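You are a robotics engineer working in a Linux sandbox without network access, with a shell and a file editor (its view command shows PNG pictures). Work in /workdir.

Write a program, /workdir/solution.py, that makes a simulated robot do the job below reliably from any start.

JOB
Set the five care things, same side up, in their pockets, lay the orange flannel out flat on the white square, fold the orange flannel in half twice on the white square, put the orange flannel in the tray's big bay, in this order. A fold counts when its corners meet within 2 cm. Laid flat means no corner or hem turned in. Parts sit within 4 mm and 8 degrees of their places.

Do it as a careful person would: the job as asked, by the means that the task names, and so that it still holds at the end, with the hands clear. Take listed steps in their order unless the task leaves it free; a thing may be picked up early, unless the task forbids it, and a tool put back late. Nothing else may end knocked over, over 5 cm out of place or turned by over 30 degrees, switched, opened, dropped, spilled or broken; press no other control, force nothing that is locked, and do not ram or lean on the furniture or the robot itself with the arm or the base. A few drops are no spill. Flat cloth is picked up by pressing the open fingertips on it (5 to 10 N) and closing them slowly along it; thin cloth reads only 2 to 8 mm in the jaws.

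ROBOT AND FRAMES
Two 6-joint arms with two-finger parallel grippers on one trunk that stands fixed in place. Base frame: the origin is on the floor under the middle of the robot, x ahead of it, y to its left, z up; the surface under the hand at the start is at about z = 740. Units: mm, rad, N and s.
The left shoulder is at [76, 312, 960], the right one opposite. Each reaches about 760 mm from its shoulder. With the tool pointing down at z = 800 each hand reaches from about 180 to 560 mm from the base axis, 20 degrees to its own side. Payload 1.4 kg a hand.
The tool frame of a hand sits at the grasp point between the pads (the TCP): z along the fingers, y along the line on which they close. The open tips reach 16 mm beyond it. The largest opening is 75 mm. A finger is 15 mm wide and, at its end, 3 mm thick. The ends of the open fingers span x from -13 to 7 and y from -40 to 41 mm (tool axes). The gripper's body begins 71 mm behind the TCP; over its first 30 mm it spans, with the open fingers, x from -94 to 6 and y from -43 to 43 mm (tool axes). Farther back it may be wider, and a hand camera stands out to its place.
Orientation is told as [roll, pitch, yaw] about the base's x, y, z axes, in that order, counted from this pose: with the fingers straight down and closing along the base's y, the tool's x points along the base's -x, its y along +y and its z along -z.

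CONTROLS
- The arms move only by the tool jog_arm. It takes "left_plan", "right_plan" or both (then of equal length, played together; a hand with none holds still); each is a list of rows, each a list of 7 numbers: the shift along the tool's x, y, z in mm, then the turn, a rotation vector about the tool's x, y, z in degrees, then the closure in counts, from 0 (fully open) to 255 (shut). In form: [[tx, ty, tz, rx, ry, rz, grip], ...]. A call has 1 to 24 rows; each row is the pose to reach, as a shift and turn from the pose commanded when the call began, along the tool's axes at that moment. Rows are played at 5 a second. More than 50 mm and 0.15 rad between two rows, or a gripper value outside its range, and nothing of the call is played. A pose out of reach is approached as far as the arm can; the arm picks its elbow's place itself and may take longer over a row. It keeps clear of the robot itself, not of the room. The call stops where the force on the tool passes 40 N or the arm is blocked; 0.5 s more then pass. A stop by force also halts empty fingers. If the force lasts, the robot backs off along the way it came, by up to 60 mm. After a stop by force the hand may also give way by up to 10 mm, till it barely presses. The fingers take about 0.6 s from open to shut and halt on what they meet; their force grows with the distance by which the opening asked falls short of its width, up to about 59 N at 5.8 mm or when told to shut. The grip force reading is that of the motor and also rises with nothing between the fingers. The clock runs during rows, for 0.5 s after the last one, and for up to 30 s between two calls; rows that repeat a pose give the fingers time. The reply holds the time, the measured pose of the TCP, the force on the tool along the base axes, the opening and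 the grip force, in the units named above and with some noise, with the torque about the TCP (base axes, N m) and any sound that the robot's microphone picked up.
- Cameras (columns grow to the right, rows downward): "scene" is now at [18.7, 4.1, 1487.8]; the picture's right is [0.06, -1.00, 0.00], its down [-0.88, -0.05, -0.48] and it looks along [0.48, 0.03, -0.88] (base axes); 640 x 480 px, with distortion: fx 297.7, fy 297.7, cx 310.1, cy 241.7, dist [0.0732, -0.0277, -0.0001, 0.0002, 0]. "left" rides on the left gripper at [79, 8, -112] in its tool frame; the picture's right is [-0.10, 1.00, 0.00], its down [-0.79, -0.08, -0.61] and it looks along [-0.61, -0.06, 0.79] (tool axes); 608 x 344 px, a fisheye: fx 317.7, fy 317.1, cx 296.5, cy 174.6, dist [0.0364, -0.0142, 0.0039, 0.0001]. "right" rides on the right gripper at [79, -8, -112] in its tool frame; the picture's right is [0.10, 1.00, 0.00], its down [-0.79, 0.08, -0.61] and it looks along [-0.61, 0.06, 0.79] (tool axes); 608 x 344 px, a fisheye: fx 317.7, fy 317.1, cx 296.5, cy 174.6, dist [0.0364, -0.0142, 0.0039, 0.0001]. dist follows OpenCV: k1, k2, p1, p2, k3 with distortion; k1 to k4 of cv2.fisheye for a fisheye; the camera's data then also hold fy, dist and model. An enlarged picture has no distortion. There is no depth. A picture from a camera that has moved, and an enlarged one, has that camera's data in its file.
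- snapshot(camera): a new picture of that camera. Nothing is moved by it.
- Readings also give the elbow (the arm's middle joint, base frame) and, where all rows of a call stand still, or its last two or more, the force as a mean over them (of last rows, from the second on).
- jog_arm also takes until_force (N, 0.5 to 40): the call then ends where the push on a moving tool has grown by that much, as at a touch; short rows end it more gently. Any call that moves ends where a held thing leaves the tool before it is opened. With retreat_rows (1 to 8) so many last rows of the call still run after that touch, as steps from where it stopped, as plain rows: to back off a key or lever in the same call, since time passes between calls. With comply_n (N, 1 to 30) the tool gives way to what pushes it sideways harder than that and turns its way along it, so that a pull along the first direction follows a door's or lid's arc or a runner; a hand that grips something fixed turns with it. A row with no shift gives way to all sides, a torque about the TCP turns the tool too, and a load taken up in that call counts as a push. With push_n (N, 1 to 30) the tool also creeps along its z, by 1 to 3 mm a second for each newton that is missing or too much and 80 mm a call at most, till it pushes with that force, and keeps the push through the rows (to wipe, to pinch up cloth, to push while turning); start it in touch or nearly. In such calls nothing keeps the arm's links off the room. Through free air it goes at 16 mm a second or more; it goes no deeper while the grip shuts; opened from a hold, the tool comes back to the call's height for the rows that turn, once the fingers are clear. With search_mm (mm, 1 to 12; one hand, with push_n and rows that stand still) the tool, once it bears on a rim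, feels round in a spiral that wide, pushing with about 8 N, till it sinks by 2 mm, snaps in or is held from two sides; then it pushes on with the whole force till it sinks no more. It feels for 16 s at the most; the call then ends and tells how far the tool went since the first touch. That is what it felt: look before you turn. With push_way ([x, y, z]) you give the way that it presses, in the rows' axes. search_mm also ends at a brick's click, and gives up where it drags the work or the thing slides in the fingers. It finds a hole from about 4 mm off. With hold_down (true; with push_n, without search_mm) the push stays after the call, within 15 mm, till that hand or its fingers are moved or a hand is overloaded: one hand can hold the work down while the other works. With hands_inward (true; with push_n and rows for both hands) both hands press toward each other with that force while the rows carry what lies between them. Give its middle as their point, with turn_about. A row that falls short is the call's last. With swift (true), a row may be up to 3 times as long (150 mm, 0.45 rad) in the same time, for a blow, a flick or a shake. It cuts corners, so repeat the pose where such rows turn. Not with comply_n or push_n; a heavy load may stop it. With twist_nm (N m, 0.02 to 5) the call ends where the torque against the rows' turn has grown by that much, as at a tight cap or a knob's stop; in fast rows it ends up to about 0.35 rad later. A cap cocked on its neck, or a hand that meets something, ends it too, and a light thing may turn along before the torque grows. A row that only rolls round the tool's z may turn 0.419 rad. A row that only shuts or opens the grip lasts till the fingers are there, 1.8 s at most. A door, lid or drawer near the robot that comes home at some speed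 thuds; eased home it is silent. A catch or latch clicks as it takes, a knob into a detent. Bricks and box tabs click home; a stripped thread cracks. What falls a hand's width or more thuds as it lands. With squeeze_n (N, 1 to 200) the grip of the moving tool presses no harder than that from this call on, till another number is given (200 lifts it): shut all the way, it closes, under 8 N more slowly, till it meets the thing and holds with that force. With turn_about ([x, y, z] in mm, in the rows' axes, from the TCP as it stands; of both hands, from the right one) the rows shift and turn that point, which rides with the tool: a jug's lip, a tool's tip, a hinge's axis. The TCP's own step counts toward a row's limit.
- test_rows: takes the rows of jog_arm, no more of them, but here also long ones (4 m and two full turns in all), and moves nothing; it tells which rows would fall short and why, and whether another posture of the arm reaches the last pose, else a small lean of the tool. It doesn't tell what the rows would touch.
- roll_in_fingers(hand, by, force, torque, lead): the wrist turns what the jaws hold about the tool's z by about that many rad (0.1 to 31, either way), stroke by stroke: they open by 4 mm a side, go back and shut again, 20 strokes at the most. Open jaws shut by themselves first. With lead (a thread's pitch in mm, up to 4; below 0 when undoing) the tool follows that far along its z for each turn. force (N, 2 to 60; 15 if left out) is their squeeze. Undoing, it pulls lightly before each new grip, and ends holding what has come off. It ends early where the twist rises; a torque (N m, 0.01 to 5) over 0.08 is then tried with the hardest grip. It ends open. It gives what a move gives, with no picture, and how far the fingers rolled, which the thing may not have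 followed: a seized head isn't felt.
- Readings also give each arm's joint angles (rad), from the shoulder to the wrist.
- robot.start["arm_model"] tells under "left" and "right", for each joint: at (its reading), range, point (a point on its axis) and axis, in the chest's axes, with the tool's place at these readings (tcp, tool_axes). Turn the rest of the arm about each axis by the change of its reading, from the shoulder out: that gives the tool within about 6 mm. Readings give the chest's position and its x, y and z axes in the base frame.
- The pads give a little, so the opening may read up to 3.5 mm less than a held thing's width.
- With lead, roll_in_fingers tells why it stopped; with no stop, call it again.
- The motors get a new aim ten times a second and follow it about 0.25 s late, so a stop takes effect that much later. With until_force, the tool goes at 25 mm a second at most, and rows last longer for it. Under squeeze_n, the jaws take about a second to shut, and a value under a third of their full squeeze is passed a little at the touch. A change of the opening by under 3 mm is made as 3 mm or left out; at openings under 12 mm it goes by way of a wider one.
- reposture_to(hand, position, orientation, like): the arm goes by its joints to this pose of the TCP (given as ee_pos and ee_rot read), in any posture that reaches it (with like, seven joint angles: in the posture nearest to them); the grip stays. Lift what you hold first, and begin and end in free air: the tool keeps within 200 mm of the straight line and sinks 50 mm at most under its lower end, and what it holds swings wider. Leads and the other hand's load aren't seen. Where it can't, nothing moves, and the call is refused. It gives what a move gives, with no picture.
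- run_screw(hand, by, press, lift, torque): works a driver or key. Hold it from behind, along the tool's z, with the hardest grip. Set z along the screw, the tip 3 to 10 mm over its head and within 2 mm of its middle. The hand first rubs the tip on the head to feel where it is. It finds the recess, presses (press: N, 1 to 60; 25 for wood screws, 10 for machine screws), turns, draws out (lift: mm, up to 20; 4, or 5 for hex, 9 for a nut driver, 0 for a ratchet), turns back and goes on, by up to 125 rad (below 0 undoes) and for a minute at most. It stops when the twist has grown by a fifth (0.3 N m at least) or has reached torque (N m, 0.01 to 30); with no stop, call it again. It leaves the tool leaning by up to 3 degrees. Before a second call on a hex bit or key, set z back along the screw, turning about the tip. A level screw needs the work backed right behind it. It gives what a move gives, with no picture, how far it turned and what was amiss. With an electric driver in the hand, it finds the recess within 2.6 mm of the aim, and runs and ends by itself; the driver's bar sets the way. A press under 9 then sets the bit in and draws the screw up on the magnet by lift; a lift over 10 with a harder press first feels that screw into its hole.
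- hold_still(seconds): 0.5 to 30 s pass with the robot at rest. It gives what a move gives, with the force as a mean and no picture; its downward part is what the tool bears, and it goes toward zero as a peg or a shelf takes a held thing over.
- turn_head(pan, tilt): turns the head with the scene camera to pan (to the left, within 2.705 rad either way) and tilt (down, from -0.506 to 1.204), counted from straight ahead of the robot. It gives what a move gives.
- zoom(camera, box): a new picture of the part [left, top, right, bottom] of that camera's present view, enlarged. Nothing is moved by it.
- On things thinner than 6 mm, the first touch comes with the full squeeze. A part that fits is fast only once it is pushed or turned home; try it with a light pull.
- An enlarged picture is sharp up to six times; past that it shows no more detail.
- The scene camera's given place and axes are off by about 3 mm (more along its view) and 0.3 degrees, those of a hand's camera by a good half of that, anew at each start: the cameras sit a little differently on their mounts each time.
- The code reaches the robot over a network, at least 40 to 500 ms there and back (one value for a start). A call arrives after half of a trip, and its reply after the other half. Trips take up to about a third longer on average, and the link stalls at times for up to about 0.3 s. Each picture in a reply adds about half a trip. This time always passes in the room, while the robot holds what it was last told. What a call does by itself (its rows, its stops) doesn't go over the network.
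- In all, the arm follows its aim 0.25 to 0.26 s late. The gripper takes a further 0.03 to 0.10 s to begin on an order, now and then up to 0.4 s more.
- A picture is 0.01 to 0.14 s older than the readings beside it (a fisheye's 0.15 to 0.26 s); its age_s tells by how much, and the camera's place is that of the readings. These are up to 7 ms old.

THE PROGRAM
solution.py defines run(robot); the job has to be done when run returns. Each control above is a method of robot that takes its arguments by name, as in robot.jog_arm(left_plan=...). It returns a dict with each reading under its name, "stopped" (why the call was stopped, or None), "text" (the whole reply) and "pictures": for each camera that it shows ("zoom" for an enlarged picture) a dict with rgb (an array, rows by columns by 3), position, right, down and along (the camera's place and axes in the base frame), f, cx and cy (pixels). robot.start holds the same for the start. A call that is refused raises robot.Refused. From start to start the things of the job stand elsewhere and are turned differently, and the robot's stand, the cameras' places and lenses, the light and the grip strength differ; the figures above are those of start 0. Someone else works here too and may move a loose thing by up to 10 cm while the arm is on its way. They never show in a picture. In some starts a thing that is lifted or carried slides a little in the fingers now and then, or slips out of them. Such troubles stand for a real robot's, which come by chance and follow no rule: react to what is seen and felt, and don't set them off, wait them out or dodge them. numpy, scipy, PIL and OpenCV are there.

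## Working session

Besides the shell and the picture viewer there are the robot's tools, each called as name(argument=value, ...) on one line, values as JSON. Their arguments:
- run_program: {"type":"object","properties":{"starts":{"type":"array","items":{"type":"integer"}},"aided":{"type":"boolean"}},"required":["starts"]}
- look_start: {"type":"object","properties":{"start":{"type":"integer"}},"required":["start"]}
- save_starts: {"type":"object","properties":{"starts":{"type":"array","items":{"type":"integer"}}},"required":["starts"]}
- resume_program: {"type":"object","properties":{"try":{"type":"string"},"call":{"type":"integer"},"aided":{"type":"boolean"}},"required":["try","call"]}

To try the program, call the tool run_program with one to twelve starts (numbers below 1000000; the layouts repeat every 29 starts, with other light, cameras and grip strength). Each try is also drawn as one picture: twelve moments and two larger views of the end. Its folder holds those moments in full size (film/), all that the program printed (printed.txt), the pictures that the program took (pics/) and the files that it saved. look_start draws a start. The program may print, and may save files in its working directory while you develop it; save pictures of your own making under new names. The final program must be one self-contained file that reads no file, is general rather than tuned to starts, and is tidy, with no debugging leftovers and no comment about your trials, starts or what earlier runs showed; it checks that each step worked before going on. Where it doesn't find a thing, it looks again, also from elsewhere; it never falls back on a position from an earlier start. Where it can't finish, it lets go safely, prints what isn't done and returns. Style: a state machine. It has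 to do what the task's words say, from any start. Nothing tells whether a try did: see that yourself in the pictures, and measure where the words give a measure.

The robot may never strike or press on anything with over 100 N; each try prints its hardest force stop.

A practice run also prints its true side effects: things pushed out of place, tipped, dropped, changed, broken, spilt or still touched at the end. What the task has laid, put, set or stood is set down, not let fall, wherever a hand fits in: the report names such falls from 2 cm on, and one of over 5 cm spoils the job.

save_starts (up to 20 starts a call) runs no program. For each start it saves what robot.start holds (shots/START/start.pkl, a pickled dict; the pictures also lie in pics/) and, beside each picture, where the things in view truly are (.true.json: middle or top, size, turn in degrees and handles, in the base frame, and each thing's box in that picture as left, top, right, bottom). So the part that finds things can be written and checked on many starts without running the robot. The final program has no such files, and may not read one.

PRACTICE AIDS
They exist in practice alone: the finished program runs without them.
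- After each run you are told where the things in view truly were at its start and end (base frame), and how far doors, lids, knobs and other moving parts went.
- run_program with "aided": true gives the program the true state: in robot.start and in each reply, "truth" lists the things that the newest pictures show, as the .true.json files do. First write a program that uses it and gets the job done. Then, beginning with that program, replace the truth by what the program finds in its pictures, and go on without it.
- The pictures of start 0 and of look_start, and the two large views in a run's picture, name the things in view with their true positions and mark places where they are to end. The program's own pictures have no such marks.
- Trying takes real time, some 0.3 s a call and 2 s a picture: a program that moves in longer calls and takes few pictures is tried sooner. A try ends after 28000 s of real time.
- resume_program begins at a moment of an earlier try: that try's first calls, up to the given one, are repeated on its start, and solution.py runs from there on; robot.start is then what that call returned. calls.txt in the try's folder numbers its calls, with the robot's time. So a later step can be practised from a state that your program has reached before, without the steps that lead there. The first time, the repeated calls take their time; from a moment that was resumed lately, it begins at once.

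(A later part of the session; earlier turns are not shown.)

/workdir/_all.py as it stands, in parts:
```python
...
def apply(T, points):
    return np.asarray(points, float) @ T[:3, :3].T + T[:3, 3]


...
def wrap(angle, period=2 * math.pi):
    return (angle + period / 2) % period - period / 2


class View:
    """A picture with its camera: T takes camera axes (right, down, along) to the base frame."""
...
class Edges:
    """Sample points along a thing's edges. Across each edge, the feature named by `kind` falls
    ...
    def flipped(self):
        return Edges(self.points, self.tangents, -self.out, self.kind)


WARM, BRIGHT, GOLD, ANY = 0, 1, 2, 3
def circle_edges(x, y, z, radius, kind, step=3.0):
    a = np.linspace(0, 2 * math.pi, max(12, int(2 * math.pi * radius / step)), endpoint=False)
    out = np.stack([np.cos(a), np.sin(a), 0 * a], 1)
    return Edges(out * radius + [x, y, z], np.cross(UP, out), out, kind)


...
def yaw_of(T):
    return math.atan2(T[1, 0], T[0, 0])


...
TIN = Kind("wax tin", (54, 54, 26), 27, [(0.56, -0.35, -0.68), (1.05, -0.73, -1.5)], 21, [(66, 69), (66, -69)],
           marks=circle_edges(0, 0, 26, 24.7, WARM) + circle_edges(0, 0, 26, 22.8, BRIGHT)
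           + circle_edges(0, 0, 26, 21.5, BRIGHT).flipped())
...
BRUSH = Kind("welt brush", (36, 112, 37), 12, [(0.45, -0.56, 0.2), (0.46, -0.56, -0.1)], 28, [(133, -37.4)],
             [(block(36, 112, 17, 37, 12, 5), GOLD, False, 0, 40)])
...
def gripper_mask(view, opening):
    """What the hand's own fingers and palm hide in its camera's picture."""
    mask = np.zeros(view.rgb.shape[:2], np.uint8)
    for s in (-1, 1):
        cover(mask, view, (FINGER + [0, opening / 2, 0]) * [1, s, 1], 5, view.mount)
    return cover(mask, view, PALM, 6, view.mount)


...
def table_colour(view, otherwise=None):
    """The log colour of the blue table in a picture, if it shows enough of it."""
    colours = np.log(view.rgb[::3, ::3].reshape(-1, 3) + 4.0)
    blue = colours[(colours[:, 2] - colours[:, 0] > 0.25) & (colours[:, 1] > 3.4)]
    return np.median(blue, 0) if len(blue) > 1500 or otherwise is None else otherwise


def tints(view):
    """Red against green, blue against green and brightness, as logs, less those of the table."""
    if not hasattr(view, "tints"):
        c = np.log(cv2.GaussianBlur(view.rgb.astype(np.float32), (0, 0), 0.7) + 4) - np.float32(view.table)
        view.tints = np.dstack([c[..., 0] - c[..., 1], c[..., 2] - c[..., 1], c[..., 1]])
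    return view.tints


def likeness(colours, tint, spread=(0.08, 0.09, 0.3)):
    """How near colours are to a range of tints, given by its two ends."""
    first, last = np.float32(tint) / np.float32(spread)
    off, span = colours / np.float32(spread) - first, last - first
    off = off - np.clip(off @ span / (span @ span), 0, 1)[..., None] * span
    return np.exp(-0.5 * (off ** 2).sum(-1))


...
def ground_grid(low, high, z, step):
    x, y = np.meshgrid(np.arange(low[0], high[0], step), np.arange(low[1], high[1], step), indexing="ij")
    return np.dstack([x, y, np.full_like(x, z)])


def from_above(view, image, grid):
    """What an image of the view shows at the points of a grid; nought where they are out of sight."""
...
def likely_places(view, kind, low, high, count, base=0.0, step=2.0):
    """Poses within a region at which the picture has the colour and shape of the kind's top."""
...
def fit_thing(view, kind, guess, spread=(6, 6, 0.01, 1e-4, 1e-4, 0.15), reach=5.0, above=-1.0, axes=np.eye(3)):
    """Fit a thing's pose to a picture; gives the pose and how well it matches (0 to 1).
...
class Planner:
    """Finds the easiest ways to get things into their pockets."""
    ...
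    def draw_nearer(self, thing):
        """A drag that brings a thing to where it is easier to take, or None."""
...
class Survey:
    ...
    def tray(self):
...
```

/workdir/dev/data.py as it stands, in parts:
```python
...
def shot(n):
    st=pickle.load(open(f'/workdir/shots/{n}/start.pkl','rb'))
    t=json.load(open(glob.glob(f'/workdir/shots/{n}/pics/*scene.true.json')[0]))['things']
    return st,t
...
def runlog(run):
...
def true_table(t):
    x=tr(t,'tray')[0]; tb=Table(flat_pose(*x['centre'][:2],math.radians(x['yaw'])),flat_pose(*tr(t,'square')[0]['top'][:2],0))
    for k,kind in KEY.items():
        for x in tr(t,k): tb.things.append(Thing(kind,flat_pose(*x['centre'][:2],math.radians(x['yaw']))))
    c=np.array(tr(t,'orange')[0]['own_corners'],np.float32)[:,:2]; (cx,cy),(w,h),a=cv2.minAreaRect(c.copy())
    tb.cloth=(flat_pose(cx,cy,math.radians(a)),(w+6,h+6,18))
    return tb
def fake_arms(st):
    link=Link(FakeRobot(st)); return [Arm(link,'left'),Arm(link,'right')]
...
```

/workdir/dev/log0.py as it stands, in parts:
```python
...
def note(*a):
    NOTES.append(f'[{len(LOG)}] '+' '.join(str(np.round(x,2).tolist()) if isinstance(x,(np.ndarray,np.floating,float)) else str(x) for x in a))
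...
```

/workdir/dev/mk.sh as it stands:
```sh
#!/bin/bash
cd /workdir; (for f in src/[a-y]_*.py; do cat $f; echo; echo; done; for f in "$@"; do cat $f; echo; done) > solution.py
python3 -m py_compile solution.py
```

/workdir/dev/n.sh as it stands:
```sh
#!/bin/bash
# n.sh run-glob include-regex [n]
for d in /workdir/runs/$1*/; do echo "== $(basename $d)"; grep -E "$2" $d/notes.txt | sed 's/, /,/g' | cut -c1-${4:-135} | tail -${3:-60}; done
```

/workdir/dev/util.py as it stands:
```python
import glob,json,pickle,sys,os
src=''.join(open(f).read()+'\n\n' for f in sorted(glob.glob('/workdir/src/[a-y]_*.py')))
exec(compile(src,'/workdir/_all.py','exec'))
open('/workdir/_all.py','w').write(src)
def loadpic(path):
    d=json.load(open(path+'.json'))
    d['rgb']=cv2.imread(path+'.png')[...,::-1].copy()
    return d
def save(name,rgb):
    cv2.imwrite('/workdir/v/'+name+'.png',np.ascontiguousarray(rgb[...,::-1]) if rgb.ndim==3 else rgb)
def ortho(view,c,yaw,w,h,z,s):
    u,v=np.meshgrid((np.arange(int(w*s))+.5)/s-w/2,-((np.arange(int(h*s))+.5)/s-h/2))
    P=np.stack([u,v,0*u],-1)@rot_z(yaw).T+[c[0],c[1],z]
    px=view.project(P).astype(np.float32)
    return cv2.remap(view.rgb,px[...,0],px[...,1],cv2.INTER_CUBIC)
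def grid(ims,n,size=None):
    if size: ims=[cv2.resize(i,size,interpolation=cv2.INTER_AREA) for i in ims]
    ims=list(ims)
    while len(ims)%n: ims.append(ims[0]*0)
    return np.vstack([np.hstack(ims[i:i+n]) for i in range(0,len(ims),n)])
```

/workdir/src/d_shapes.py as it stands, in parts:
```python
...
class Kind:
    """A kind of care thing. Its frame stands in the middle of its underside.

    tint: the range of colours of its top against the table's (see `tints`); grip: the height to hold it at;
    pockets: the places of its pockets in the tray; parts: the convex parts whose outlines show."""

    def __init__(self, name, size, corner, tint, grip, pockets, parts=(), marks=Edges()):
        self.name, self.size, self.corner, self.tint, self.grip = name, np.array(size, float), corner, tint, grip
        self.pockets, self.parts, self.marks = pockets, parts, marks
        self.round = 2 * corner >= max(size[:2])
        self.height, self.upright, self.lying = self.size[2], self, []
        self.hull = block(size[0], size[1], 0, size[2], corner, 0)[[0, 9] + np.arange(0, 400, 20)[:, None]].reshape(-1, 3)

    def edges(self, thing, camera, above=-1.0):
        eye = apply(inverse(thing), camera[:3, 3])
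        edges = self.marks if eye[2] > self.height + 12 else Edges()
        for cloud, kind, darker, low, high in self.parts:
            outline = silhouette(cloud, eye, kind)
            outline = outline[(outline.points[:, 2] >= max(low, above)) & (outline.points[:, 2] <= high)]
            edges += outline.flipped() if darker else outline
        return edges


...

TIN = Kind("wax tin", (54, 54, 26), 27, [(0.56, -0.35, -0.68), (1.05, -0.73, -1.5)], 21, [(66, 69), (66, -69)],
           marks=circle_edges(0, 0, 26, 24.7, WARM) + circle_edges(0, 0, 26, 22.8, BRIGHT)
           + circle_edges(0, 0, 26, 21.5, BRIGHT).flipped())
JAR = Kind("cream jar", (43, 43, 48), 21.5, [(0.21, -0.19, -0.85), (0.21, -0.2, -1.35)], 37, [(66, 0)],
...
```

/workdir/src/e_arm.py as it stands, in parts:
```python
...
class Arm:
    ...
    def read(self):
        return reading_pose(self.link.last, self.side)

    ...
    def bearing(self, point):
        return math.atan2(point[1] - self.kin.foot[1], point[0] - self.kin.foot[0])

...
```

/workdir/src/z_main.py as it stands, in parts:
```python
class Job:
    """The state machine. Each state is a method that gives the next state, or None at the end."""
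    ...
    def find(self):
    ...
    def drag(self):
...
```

```bash
cd /workdir && for s in 10 13 4; do dev/n.sh 041_start$s "LEG|TROUBLE|DRAG|drawn|pressed|CANNOT|Trace" 400 150 | head -22; done
```

```text
== 041_start10
[37] LEG crepe eraser right 0.36 0 None [600.79,-394.0] [490.0,-420.0] 2.94
[51] LEG crepe eraser right 0.46 1 (133,69.4) [490.0,-420.0] [608.35,-169.37] 1.62
[75] LEG wax tin right 0.12 0 (66,-69) [398.38,-541.75] [535.72,-304.81] 0.19
[100] LEG wax tin left 0.36 0 None [581.75,304.11] [340.0,60.0] 2.01
[117] LEG wax tin right 0.24 0 (66,69) [340.0,60.0] [541.36,-166.9] 0.36
[138] DRAG None right [467.56,-232.29,761.0] [0.0,0.0,-1.0] [-34.97,-1.56,-0.0]
[140] pressed None (array([ 1.04269464,-1.2772272 ,-2.51653831]),array([0.75,0.07,4.19]))
[141] drawn None (array([17.2874402 , 2.16656555, 1.64407369]),array([ 5.17,-0.24, 7.42]))
[146] DRAG None right [467.27,-232.31,761.0] [0.0,0.0,-1.0] [-34.97,-1.55,-0.0]
[148] pressed None (array([-5.42824434,-0.78535279,-1.5143516 ]),array([-0.74,-0.18, 4.47]))
[149] drawn None (array([18.60069218, 1.78321771, 0.30604263]),array([ 5.26,-0.37, 9.07]))
[154] DRAG None right [467.03,-232.31,761.0] [0.0,0.0,-1.0] [-34.97,-1.55,-0.0]
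[156] pressed None (array([-5.63450913,-0.34348335,-1.66731143]),array([0.02,0.34,4.86]))
[157] drawn None (array([18.74361211, 1.88253281, 0.53116211]),array([ 5.31,-0.44, 8.22]))
[162] DRAG None right [466.79,-232.34,761.0] [0.0,0.0,-1.0] [-34.97,-1.55,-0.0]
[164] pressed None (array([-5.47266018,-0.025481  ,-1.21193361]),array([-0.12, 0.28, 4.43]))
[165] drawn None (array([18.43799879, 1.90518605, 0.18555288]),array([5.47,0.38,8.99]))
[170] DRAG None right [466.5,-232.38,761.0] [0.0,0.0,-1.0] [-34.97,-1.55,-0.0]
[172] pressed None (array([-4.88247027,-0.79906287,-1.44032619]),array([-0.63,-0.2 , 3.9 ]))
[173] drawn None (array([16.71561241, 2.17144737, 0.64337684]),array([ 5.48,-0.96, 7.63]))
[178] DRAG None right [466.19,-232.38,761.0] [0.0,0.0,-1.0] [-34.97,-1.55,-0.0]
== 041_start13
[37] DRAG crepe eraser right [733.77,-370.65,778.68] [0.74,-0.08,-0.67] [-178.93,19.55,-0.0]
[40] pressed None (array([ 4.55251631,-0.83393351, 2.46086495]),array([-4.58, 0.11, 2.24]))
[42] drawn None (array([-10.58265544,  1.39940812,-21.26534989]),array([ 0.71,-0.18,-0.55]))
[47] DRAG crepe eraser right [733.94,-370.72,778.68] [0.74,-0.08,-0.67] [-178.93,19.57,-0.0]
[50] pressed None (array([ 5.65632282,-1.64156038, 1.48198967]),array([-4.34, 0.41, 2.8 ]))
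[52] drawn None (array([-10.52345575,  0.07528299,-19.7645978 ]),array([ 0.22, 0.17,-0.57]))
[57] DRAG crepe eraser right [734.0,-370.75,778.68] [0.74,-0.08,-0.67] [-178.93,19.57,-0.0]
[60] pressed None (array([ 5.67232284,-1.1052732 , 1.8774649 ]),array([-3.9 , 0.16, 3.07]))
[62] drawn None (array([-11.26194997,  0.09433569,-21.75811619]),array([ 0.71,-0.06,-0.02]))
[67] DRAG crepe eraser right [735.04,-371.08,778.68] [0.74,-0.08,-0.67] [-178.93,19.63,-0.0]
[70] pressed None (array([ 5.68295049,-1.28561358, 1.76635291]),array([-4.26, 0.41, 2.89]))
[72] drawn None (array([-11.44907027,  0.43859539,-20.86097067]),array([ 0.08,-0.47,-0.4 ]))
[77] DRAG crepe eraser right [735.12,-371.12,778.68] [0.74,-0.08,-0.67] [-178.93,19.64,-0.0]
[80] pressed None (array([ 4.38979787,-1.27820042, 1.80922699]),array([-3.87, 0.36, 2.87]))
[82] drawn None (array([-11.11854121,  0.89298275,-20.24550633]),array([ 0.39,-0.07,-0.06]))
[87] DRAG crepe eraser right [735.25,-371.19,778.68] [0.74,-0.08,-0.67] [-178.92,19.65,-0.0]
[90] pressed None (array([ 5.03929306,-1.67597163, 1.81519627]),array([-3.6 , 0.07, 3.06]))
[92] drawn None (array([-11.01900123,  1.04061312,-19.55500067]),array([ 0.23,-0.45, 0.17]))
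[97] DRAG crepe eraser right [735.36,-371.24,778.68] [0.74,-0.08,-0.67] [-178.92,19.66,-0.0]
[100] pressed None (array([ 4.65617362,-2.12052286, 1.78508792]),array([-3.59, 0.16, 3.11]))
[102] drawn None (array([-10.70791639,  1.07142927,-21.1610316 ]),array([ 0.47,-0.28,-0.27]))
== 041_start4
[37] LEG crepe eraser right 0.24 1 (133,69.4) [529.38,-443.75] [484.32,-65.59] 0.51
[63] LEG wax tin left 0.24 0 (66,69) [334.58,388.71] [417.4,-68.99] 0.57
[90] LEG wax tin right 0.36 0 (66,-69) [595.95,-221.75] [423.97,-206.82] 0.73
[93] LEG wax tin right 0.7 0 None [676.03,-232.41] [490.0,-330.0] 1.8
[96] TROUBLE the wax tin is not where it was
[103] LEG wax tin right 0.7 0 None [685.9,-229.87] [490.0,-330.0] 1.88
[108] TROUBLE the wax tin has moved
[115] LEG wax tin right 0.7 0 None [685.9,-229.89] [490.0,-330.0] 1.88
[120] TROUBLE the wax tin has moved
[127] LEG wax tin right 0.7 0 None [685.9,-229.87] [490.0,-330.0] 1.88
[134] TROUBLE the wax tin has moved
[141] LEG wax tin right 0.7 0 None [685.9,-229.88] [490.0,-330.0] 1.88
[146] TROUBLE the wax tin has moved
[153] LEG wax tin right 0.7 0 None [685.9,-229.87] [490.0,-330.0] 1.88
[158] TROUBLE the wax tin has moved
[165] LEG wax tin right 0.7 0 None [685.89,-229.87] [490.0,-330.0] 1.88
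[170] TROUBLE the wax tin has moved
[177] LEG wax tin right 0.7 0 None [685.89,-229.88] [490.0,-330.0] 1.88
[182] TROUBLE the wax tin has moved
[189] LEG wax tin right 0.7 0 None [685.9,-229.89] [490.0,-330.0] 1.88
[194] TROUBLE the wax tin has moved
```

```bash
cd /workdir && cat dev/plan_all.py; cat dev/data.py | head -40; OMP_NUM_THREADS=1 python3 dev/plan_all.py '[6,13,16,25,10,15,21,24,26]' | cut -c1-330; dev/n.sh 041_start4 "^\[(10[3-9])\]" 20 200
```

```text
exec(open('/workdir/dev/data.py').read())
from multiprocessing import Pool
def one(n):
    st,t=shot(n); arms=fake_arms(st); tb=true_table(t); s=f'{n}'; t0=time.time(); home=tb.tray
    for _ in range(16):
        todo=sorted([x for x in tb.things if not x.pocket],key=lambda th:KINDS.index(th.kind))
        p=Planner(tb,arms)
        if not todo:
            sh=home[:3,3]-tb.tray[:3,3]
            if np.linalg.norm(sh)>36: s+=' back:'+('ok' if p.tray_drag(sh) else 'FAIL')
            break
        l=p.next_step(todo)
        if l is None: s+=' STUCK '+str([x.kind.name for x in todo]); break
        if isinstance(l,Drag):
            s+=f" D{l.thing.kind.name.split()[1][:2] if l.thing else 'TRAY'}{np.linalg.norm(l.shift):.0f}/{math.degrees(math.acos(-l.tool[2,2])):.0f}°"
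            if l.thing: l.thing.T=shifted(l.thing.T,l.shift)
            else: tb=p.with_tray_moved(l.shift).table
            continue
        th=l.thing; th.T=l.goal; th.pocket=l.pocket
        s+=f" {th.kind.name.split()[1][:2]}{l.arm.side[0].upper()}{l.grasps[0].tilt*57.3:.0f}"+('x' if l.grasps[0].across else '')+('.' if l.pocket else '')
    return s+f' {time.time()-t0:.0f}s'
with Pool(2) as P: print('\n'.join(P.map(one,eval(sys.argv[1]),1)))
exec(open('/workdir/dev/util.py').read())
def shot(n):
    st=pickle.load(open(f'/workdir/shots/{n}/start.pkl','rb'))
    t=json.load(open(glob.glob(f'/workdir/shots/{n}/pics/*scene.true.json')[0]))['things']
    return st,t
def tr(t,key): return [x for x in t if key in x['name'] and 'goal' not in x['name'] and ('bay' not in x['name'] or key=='bay')]
def runlog(run):
    d=glob.glob(f'/workdir/runs/{run}/')[0]
    st,LOG,extra=pickle.load(open(d+'log.pkl','rb'))
    fs=sorted(glob.glob(d+'pics/*.png'),key=lambda f:int(os.path.basename(f).split('_')[0]))
    fs=[f for f in fs if not os.path.basename(f).startswith('000_')]
    out=[];k=0;last=st
    for name,args,rec in LOG:
        if 'left_ee_pos' in rec: last=rec
        for c,p in (rec.get('pictures') or {}).items():
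            p=dict(p); p['rgb']=cv2.imread(fs[k])[...,::-1].copy(); k+=1
            out.append(dict(cam=c,args=args,pic=p,truth=rec.get('truth'),last=last,file=fs[k-1]))
    return st,out
KEY={'tin':TIN,'jar':JAR,'brush':BRUSH,'eraser':ERASER}
class FakeRobot:
    def __init__(s,st): s.start=st
def true_table(t):
    x=tr(t,'tray')[0]; tb=Table(flat_pose(*x['centre'][:2],math.radians(x['yaw'])),flat_pose(*tr(t,'square')[0]['top'][:2],0))
    for k,kind in KEY.items():
        for x in tr(t,k): tb.things.append(Thing(kind,flat_pose(*x['centre'][:2],math.radians(x['yaw']))))
    c=np.array(tr(t,'orange')[0]['own_corners'],np.float32)[:,:2]; (cx,cy),(w,h),a=cv2.minAreaRect(c.copy())
    tb.cloth=(flat_pose(cx,cy,math.radians(a)),(w+6,h+6,18))
    return tb
def fake_arms(st):
    link=Link(FakeRobot(st)); return [Arm(link,'left'),Arm(link,'right')]
class Replay:
    """a link that hands out the pictures of a run"""
    def __init__(s,pics): s.pics=list(pics)
    def call(s,name,**k):
        p=s.pics.pop(0); return {'pictures':{p['cam']:p['pic']}}
def note(*a): print(*[np.round(x,2) if isinstance(x,(float,np.ndarray)) else x for x in a])
def draw(v,edges,im=None,c=(255,0,0)):
    im=v.rgb.copy() if im is None else im
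    for p in v.project(edges.points): cv2.circle(im,(int(p[0]*8),int(p[1]*8)),6,c,-1,cv2.LINE_AA,3)
    return im
6 erR0x. tiL0. tiR36 tiR0. Dbr45/14° brL7. jaL26. 2s
13 Der180/48° erR14. tiL40 tiR0. tiR0. brL26. jaL0 jaR0. 3s
16 erR7x. tiL40 tiR0. Dti135/56° tiR40 tiR0. brL26 brR0. jaL0 jaR0. 3s
25 erR21x. tiL0 tiR0. tiR7. Dbr45/28° jaL7 jaR7. STUCK ['welt brush'] 2s
10 erR21 erR26x. tiL21 tiR7. tiR14. DTRAY35/0° brL0 brR0. jaL36 jaR7. 3s
15 tiL36 tiR40. DTRAY35/21° tiR36. jaL0 jaR36. erR0 DTRAY70/14° erR36x. DTRAY105/0° brL14 brR0. back:ok 4s
21 DTRAY70/14° erR36x. tiL36 tiR21. tiR21. DTRAY105/0° brL0 brR0. jaL14 jaR0. back:ok 3s
24 DTRAY70/14° erR36x. tiL7 tiR0. tiR26. brL48 brR36. jaL0 jaR7. back:ok 3s
26 erR36x. tiL0 tiR14. tiR21. DTRAY70/0° brL36 brR14. jaL0 jaR7. back:ok 3s
== 041_start4
[103] look wax tin [54.0,54.0,26.0] [685.9,-229.87,740.0] 0.02 1.0
[103] STATE plan 192.8
[103] STATE carry 192.8
[103] LEG wax tin right 0.7 0 None [685.9,-229.87] [490.0,-330.0] 1.88
[105] settle [1.44,0.0,1.3] [0.07,0.34,-0.12] [-0.0,8.0,-7.0,-6.0,5.0,7.0] [-0.6,-6.4,7.2,-6.7,-1.7,1.6] [1.0,1.0,-1.0,-1.0,1.0,1.0]
[106] spot wax tin [-0.9,-1.1,-1.0] 0.69
[107] settle [1.03,-0.36,0.35] [-0.44,0.1,-0.12] [-0.0,8.0,-7.0,12.0,5.0,7.0] [2.9,-0.3,-2.4,1.2,9.5,4.3] [1.0,1.0,-1.0,1.0,1.0,1.0]
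[108] spot wax tin [-0.4,0.5,-0.6] 0.33
[108] TROUBLE the wax tin has moved
```

```bash
cd /workdir && cat > dev/l1.py <<'EOF'
exec(open('/workdir/dev/data.py').read())
for n in [6,13,16,25,10,15,21,24,26,22,28]:
    st,t=shot(n); arms=fake_arms(st); tb=true_table(t); R=arms[1]
    s=f"{n} tray {tb.tray[:2,3].round()} yaw {math.degrees(yaw_of(tb.tray)):.0f} bear {math.degrees(R.bearing(tb.tray[:3,3])):.0f} sq {tb.square[:2,3].round()}"
    for th in tb.things:
        a=min(arms,key=lambda a:np.linalg.norm(th.T[:2,3]-a.kin.foot)); r=np.linalg.norm(th.T[:2,3]-a.kin.foot)
        if r>560 or (th.kind is BRUSH and r>500): s+=f" | {th.kind.name} {th.T[:2,3].round()} r{r:.0f} rel {math.degrees(wrap(yaw_of(th.T)+math.pi/2-a.bearing(th.T[:3,3]),math.pi)):.0f}"
    print(s)
st,P=runlog('041_start4'); 
c=[p for p in P if p['cam']=='right']
print([p['file'][-16:] for p in c][-3:])
cv2.imwrite('v/o.png',np.hstack([c[-2]['pic']['rgb'],c[-1]['pic']['rgb']])[...,::-1])
EOF
python3 dev/l1.py
```

```text
6 tray [ 347. -151.] yaw 83 bear 27 sq [347. 180.] | wax tin [ 663. -275.] r604 rel -76 | cream jar [620. 274.] r560 rel 4 | welt brush [548. 495.] r525 rel -86
13 tray [ 493. -165.] yaw -156 bear 17 sq [397. 180.] | wax tin [672. 387.] r618 rel 4 | crepe eraser [ 744. -374.] r688 rel -20
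16 tray [ 472. -304.] yaw 179 bear -1 sq [447. 130.] | wax tin [686. 302.] r626 rel -32 | wax tin [ 791. -205.] r737 rel -82 | welt brush [599. 476.] r567 rel -45
25 tray [ 444. -216.] yaw -8 bear 12 sq [347. 130.] | welt brush [638. 272.] r579 rel -75
10 tray [ 470. -234.] yaw -2 bear 9 sq [397. 130.] | cream jar [652. 352.] r594 rel 67
15 tray [ 622. -261.] yaw 1 bear 4 sq [397. 130.] | wax tin [664. 293.] r604 rel 58
21 tray [ 577. -174.] yaw 11 bear 14 sq [347. 130.] | wax tin [626. 493.] r598 rel 6
24 tray [ 540. -171.] yaw -33 bear 15 sq [347. 180.] | wax tin [ 604. -457.] r567 rel 7 | welt brush [722. 287.] r662 rel 26
26 tray [ 490. -158.] yaw -4 bear 18 sq [397. 180.] | welt brush [657. 371.] r601 rel 17 | crepe eraser [ 585. -507.] r565 rel -56
22 tray [ 670. -215.] yaw -146 bear 8 sq [347. 130.]
28 tray [ 672. -240.] yaw 169 bear 6 sq [347. 130.]
['cs/618_right.png', 'cs/628_right.png', 'cs/632_right.png']
```

View /workdir/v/o.png

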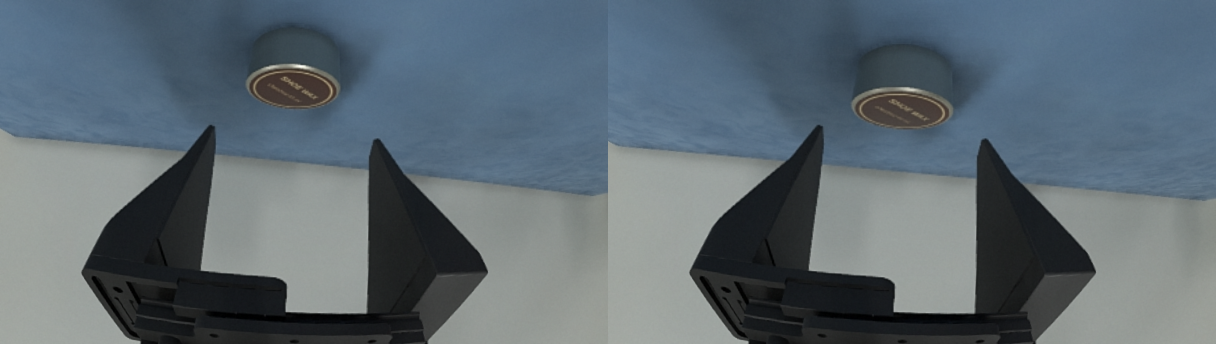

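```bash
cd /workdir && sed -n '54,168p' src/c_edges.py; cat > dev/l2.py <<'EOF'
exec(open('/workdir/dev/data.py').read())
st,P=runlog('041_start4'); arm=fake_arms(st)[1]
for p in [p for p in P if p['cam']=='right'][-2:]:
    v=View(p['pic']); v.mount=arm.mount; v.hidden=gripper_mask(v,75); v.table=table_colour(v)
    g=likely_places(v,TIN,(500,-400),(850,-100),1)[0]
    T,m=fit_thing(v,TIN,g,(6,6,3,.03,.03,.15)); top = ground_grid((-0.3, -0.3), (0.31, 0.31), 1, 0.1).reshape(-1, 3) * TIN.size
    col=np.median(from_above(v, tints(v), apply(T, top)), 0); print(T[:3,3].round(1),m,col,2*likeness(col,TIN.tint,(.13,.13,.45)))
EOF
python3 dev/l2.py
```

```text
def silhouette(cloud, eye, kind, step=2.5):
    """The outline of a convex cloud of points as seen from the eye."""
    ahead = unit(cloud.mean(0) - eye)
    right = unit(np.cross(ahead, np.eye(3)[np.abs(ahead).argmin()]))
    rays = cloud - eye
    flat = rays @ np.array([right, np.cross(ahead, right)]).T / np.maximum(rays @ ahead, 1)[:, None]
    ring = cloud[cv2.convexHull(flat.astype(np.float32), returnPoints=False)[:, 0]]
    ring = np.vstack([ring, ring[:1]])
    run = np.concatenate([[0], np.cumsum(np.linalg.norm(np.diff(ring, axis=0), axis=1))])

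    def at(s):
        return np.stack([np.interp(s % run[-1], run, ring[:, k]) for k in range(3)], 1)

    s = np.arange(0, run[-1], step)
    points, tangents = at(s), at(s + 1) - at(s - 1)
    tangents /= np.linalg.norm(tangents, axis=1, keepdims=True)
    out = np.cross(tangents, points - eye)
    out *= (np.sign((out * (points - cloud.mean(0))).sum(1)) / np.linalg.norm(out, axis=1))[:, None]
    return Edges(points, tangents, out, kind)


def features(view):
    """A picture's warmth (red against blue), brightness and goldenness."""
    if not hasattr(view, "layers"):
        rgb = cv2.GaussianBlur(view.rgb.astype(np.float32), (0, 0), 0.6) + 6.0
        warm = (rgb[..., 0] - rgb[..., 2]) / (rgb[..., 0] + rgb[..., 2])
        view.layers = np.dstack([warm, rgb.mean(2), rgb @ np.float32([1, 1, -1.5]) / 300])
    return view.layers


def sample(image, pixels, border=cv2.BORDER_REPLICATE):
    flat = np.ascontiguousarray(pixels, np.float32).reshape(-1, 2)
    spare = -len(flat) % 1000
    flat = np.vstack([flat, np.zeros((spare, 2), np.float32)]).reshape(-1, 1000, 2)
    values = cv2.remap(image, flat, None, cv2.INTER_LINEAR, borderMode=border)
    values = values.reshape(-1, *image.shape[2:])
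    return values[:len(values) - spare].reshape(*pixels.shape[:-1], *image.shape[2:])


def match_edges(view, edges, reach, hidden=None, T=None):
    """Where each sample's edge lies in the picture, within about `reach` pixels:
    the samples in sight, their target pixels, their normals and their weights (0 to 1)."""
    px = view.project(edges.points, T)
    along = view.project(edges.points + 0.5 * edges.tangents, T) - px
    along /= np.maximum(np.linalg.norm(along, axis=1, keepdims=True), 1e-9)
    normal = along[:, ::-1] * [1, -1]
    side = ((view.project(edges.points + 0.5 * edges.out, T) - px) * normal).sum(1)
    normal *= np.where(side < 0, -1, 1)[:, None]
    keep = view.inside(px, 4)
    if hidden is not None and keep.any():
        keep &= sample(hidden, px) == 0
    if not keep.any():
        return edges[keep], px[keep], normal[keep], np.zeros(0)
    edges, px, along, normal = edges[keep], px[keep], along[keep], normal[keep]
    step = max(0.5, reach / 8)
    offsets = np.arange(-24, 25) * step if reach > 2 else np.arange(-14, 15) * step
    line = px[:, None] + normal[:, None] * offsets[None, :, None]
    profile = sum(sample(features(view), line + along[:, None] * t) for t in (-1.6, 0, 1.6)) / 3
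    fall = -ndimage.gaussian_filter1d(profile, 1.3, axis=1, order=1, mode="nearest") * 4
    fall[..., 1] /= ndimage.uniform_filter1d(profile[..., 1], 25, axis=1, mode="nearest")
    fall = np.dstack([fall, np.hypot(fall[..., 0], fall[..., 1] / 1.5)])
    strength = np.maximum(fall[np.arange(len(edges)), :, edges.kind] / 0.10, 0)
    left, middle, right = strength[:, :-2], strength[:, 1:-1], strength[:, 2:]
    peak = (middle > left) & (middle >= right)
    if hidden is not None:
        peak &= sample(hidden, line[:, 1:-1]) == 0
    peak &= view.inside(line[:, 1:-1], 2)
    where = offsets[1:-1] + step * 0.5 * (left - right) / np.minimum(left - 2 * middle + right, -1e-6) * peak
    vote = peak * middle ** 2 / (1 + middle ** 2) * np.exp(-0.5 * (where / reach) ** 2)
    best = (vote * (1 + np.minimum(middle, 4))).argmax(1)
    rows = np.arange(len(best))
    return edges, px + normal * where[rows, best][:, None], normal, vote[rows, best]


def fit_edges(views, place, x, prior, reaches, noise=1.0):
    """Fit the numbers x so that edges lie on their pictures.

    views: (view, function of the thing's pose and the camera's pose giving its edges, mask or None).
    place(x, i): the thing's pose and the camera's pose for view i.
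    prior(x): residuals that hold x near what was expected.
    Gives x, its information matrix, the share of samples matched and their number."""
    x = np.array(x, float)
    info, share, count = np.zeros((len(x), len(x))), 0.0, 0
    for reach in reaches:
        found = []
        for i, (view, model, hidden) in enumerate(views):
            thing, camera = place(x, i)
            edges, target, normal, weight = match_edges(view, model(thing, camera).moved(thing), reach, hidden, camera)
            found.append((apply(inverse(thing), edges.points), target, normal, weight))

        def misfit(y):
            parts = []
            for i, (points, target, normal, _) in enumerate(found):
                thing, camera = place(y, i)
                parts.append(((views[i][0].project(apply(thing, points), camera) - target) * normal).sum(1))
            return np.concatenate(parts)

        weight = np.concatenate([f[3] for f in found])
        count = len(weight)
        if count == 0:
            return x, info, 0.0, 0
        r, p = misfit(x), prior(x)
        steps = np.eye(len(x)) * 1e-4
        J = np.stack([(misfit(x + s) - r) / 1e-4 for s in steps], 1)
        P = np.stack([(prior(x + s) - p) / 1e-4 for s in steps], 1)
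        scale = max(0.5 * reach, 0.5)
        change = np.zeros(len(x))
        for _ in range(4):
            w = weight / (1 + ((r + J @ change) / scale) ** 2) / max(noise, scale) ** 2
            info = J.T @ (J * w[:, None])
            change = -np.linalg.solve(info + P.T @ P + 1e-9 * np.eye(len(x)), J.T @ (w * r) + P.T @ p)
        x = x + change
        share = float(np.mean((np.abs(r + J @ change) < max(1.2, reach)) & (weight > 0.2)))
    return x, info, share, count
Traceback (most recent call last):
  File "/workdir/dev/l2.py", line 2, in <module>
    st,P=runlog('041_start4'); arm=fake_arms(st)[1]
                                   ~~~~~~~~~^^^^
  File "<string>", line 30, in fake_arms
  File "/workdir/_all.py", line 526, in __init__
    self.mount = inverse(self.aim) @ View(link.last["pictures"][side]).T
                                          ~~~~~~~~~^^^^^^^^^^^^
KeyError: 'pictures'
```

```bash
cd /workdir && sed -i 's/arm=fake_arms(st)\[1\]/arm=fake_arms(shot(4)[0])[1]/' dev/l2.py && python3 dev/l2.py && python3 - <<'EOF'
p='/workdir/src/d_shapes.py'; s=open(p).read()
s=s.replace('''    pockets: the places of its pockets in the tray; parts: the convex parts whose outlines show."""

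    def __init__(self, name, size, corner, tint, grip, pockets, parts=(), marks=Edges()):''','''    pockets: the places of its pockets in the tray; parts: the convex parts whose outlines show;
    marks: edges on its top, each with the least slope of a view that shows them."""

    def __init__(self, name, size, corner, tint, grip, pockets, parts=(), marks=()):''')
s=s.replace('''        edges = self.marks if eye[2] > self.height + 12 else Edges()
''','''        edges = sum((mark for mark, slope in self.marks if eye[2] - self.height > slope * np.linalg.norm(eye[:2])), Edges())
''')
s=s.replace('''           marks=circle_edges(0, 0, 26, 24.7, WARM) + circle_edges(0, 0, 26, 22.8, BRIGHT)
           + circle_edges(0, 0, 26, 21.5, BRIGHT).flipped())''','''           marks=[(circle_edges(0, 0, 26, 24.7, WARM), 0.1),
                  (circle_edges(0, 0, 26, 22.8, BRIGHT) + circle_edges(0, 0, 26, 21.5, BRIGHT).flipped(), 0.75)])''')
open(p,'w').write(s)
EOF
python3 dev/l2.py; head -12 dev/util.py
```

```text
[ 688.8 -223.3  744.8] 0.7741928850854194 [ 0.40066865 -0.2859902  -0.5917915 ] 0.820071
[ 688.8 -223.3  744.8] 0.7741928850854194 [ 0.40066865 -0.2859902  -0.5917915 ] 0.820071
import glob,json,pickle,sys,os
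src=''.join(open(f).read()+'\n\n' for f in sorted(glob.glob('/workdir/src/[a-y]_*.py')))
exec(compile(src,'/workdir/_all.py','exec'))
open('/workdir/_all.py','w').write(src)
def loadpic(path):
    d=json.load(open(path+'.json'))
    d['rgb']=cv2.imread(path+'.png')[...,::-1].copy()
    return d
def save(name,rgb):
    cv2.imwrite('/workdir/v/'+name+'.png',np.ascontiguousarray(rgb[...,::-1]) if rgb.ndim==3 else rgb)
def ortho(view,c,yaw,w,h,z,s):
    u,v=np.meshgrid((np.arange(int(w*s))+.5)/s-w/2,-((np.arange(int(h*s))+.5)/s-h/2))Traceback (most recent call last):
  File "/workdir/dev/l2.py", line 5, in <module>
    g=likely_places(v,TIN,(500,-400),(850,-100),1)[0]
      ~~~~~~~~~~~~~~~~~~~~~~~~~~~~~~~~~~~~~~~~~~~~^^^
IndexError: list index out of range
Traceback (most recent call last):
  File "/workdir/dev/l2.py", line 5, in <module>
    g=likely_places(v,TIN,(500,-400),(850,-100),1)[0]
      ~~~~~~~~~~~~~~~~~~~~~~~~~~~~~~~~~~~~~~~~~~~~^^^
IndexError: list index out of range
```

```bash
cd /workdir && sed -i 's/\[(0.56, -0.35, -0.68), (1.05, -0.73, -1.5)\]/[(0.4, -0.26, -0.55), (1.05, -0.73, -1.5)]/' src/d_shapes.py && python3 dev/l2.py && cat > dev/x1.py <<'EOF'
@guarded
def run(robot):
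    j=Job(robot); j.find()
    for _ in range(2):
        th=max(j.table.things,key=lambda t:t.T[0,3]); j.step=Planner(j.table,j.hands.arms).draw_nearer(th); note('far',th.T[:3,3])
        j.drag()
EOF
dev/mk.sh dev/log0.py src/z_main.py dev/x1.py
```

```text
[ 688.9 -223.3  744.8] 0.951048951048951 [ 0.40066865 -0.2859902  -0.5917915 ] 1.972549
[ 688.5 -222.1  744.6] 0.8951048951048951 [ 0.3477136 -0.2536892 -0.4714476] 1.8145717
```

run_program(starts=[16], aided=true)

```text
start 16: the program ran to its end; ended at 119 s after 57 calls; force stops 0; side effects: none; picture: runs/042_start16/film.png
truly, at the start (base frame, mm): wooden care tray middle [472.0, -304.0, 751.0], turned 179.0 degrees; small wax tin middle [686.0, 302.0, 753.0], turned 58.0 degrees; crepe eraser middle [498.0, -505.0, 754.0], turned -74.0 degrees; small wax tin middle [791.0, -205.0, 753.0], turned 15.0 degrees; cream jar middle [474.0, 386.0, 764.0], turned -41.0 degrees; welt brush middle [599.0, 476.0, 758.0], turned 63.0 degrees; orange flannel middle [550.0, 122.0, 749.0], its own corners [[471.0, 23.0, 741.0], [616.0, -24.0, 743.0], [632.0, 222.0, 741.0], [481.0, 264.0, 741.0]], 56% lying open; white square top [447.0, 130.0, 740.0], turned -90.0 degrees; tray's big bay top [538.0, -304.0, 745.0], turned 179.0 degrees
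truly, at the end (base frame, mm): wooden care tray middle [472.0, -304.0, 751.0], turned 179.0 degrees; small wax tin middle [578.0, 348.0, 753.0], turned 45.0 degrees; crepe eraser middle [498.0, -505.0, 754.0], turned -74.0 degrees; small wax tin middle [666.0, -172.0, 753.0], turned 15.0 degrees; cream jar middle [474.0, 386.0, 764.0], turned -41.0 degrees; welt brush middle [599.0, 476.0, 758.0], turned 63.0 degrees; orange flannel middle [550.0, 122.0, 749.0], its own corners [[471.0, 23.0, 741.0], [616.0, -24.0, 743.0], [632.0, 222.0, 741.0], [481.0, 264.0, 741.0]], 56% lying open; white square top [447.0, 130.0, 740.0], turned -90.0 degrees; tray's big bay top [538.0, -304.0, 745.0], turned 179.0 degrees
```

```bash
cd /workdir && dev/n.sh 042 "far|DRAG|drawn|pressed|Trace|Error" 20 170
```

```text
== 042_start16
[37] far [791.1,-203.08,740.0]
[37] DRAG wax tin right [777.53,-201.85,774.91] [0.82,0.11,-0.56] [-128.79,40.48,-0.0]
[40] pressed None (array([5.37051717,0.62883659,5.18367538]),array([-3.98,-0.45, 2.92]))
[41] drawn None (array([12.45951283,-0.87046646,-2.68234817]),array([ 3.26,-0.22, 4.3 ]))
[48] far [685.47,304.08,740.0]
[48] DRAG wax tin left [678.91,304.04,780.9] [0.56,0.0,-0.83] [-122.72,56.25,-0.0]
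[50] pressed None (array([ 1.31140913, 0.86358283,-2.30929093]),array([-1.63, 0.08, 3.09]))
[51] drawn None (array([17.36558181,-3.03169437,-0.47212945]),array([ 3.19,-0.67, 4.77]))
```

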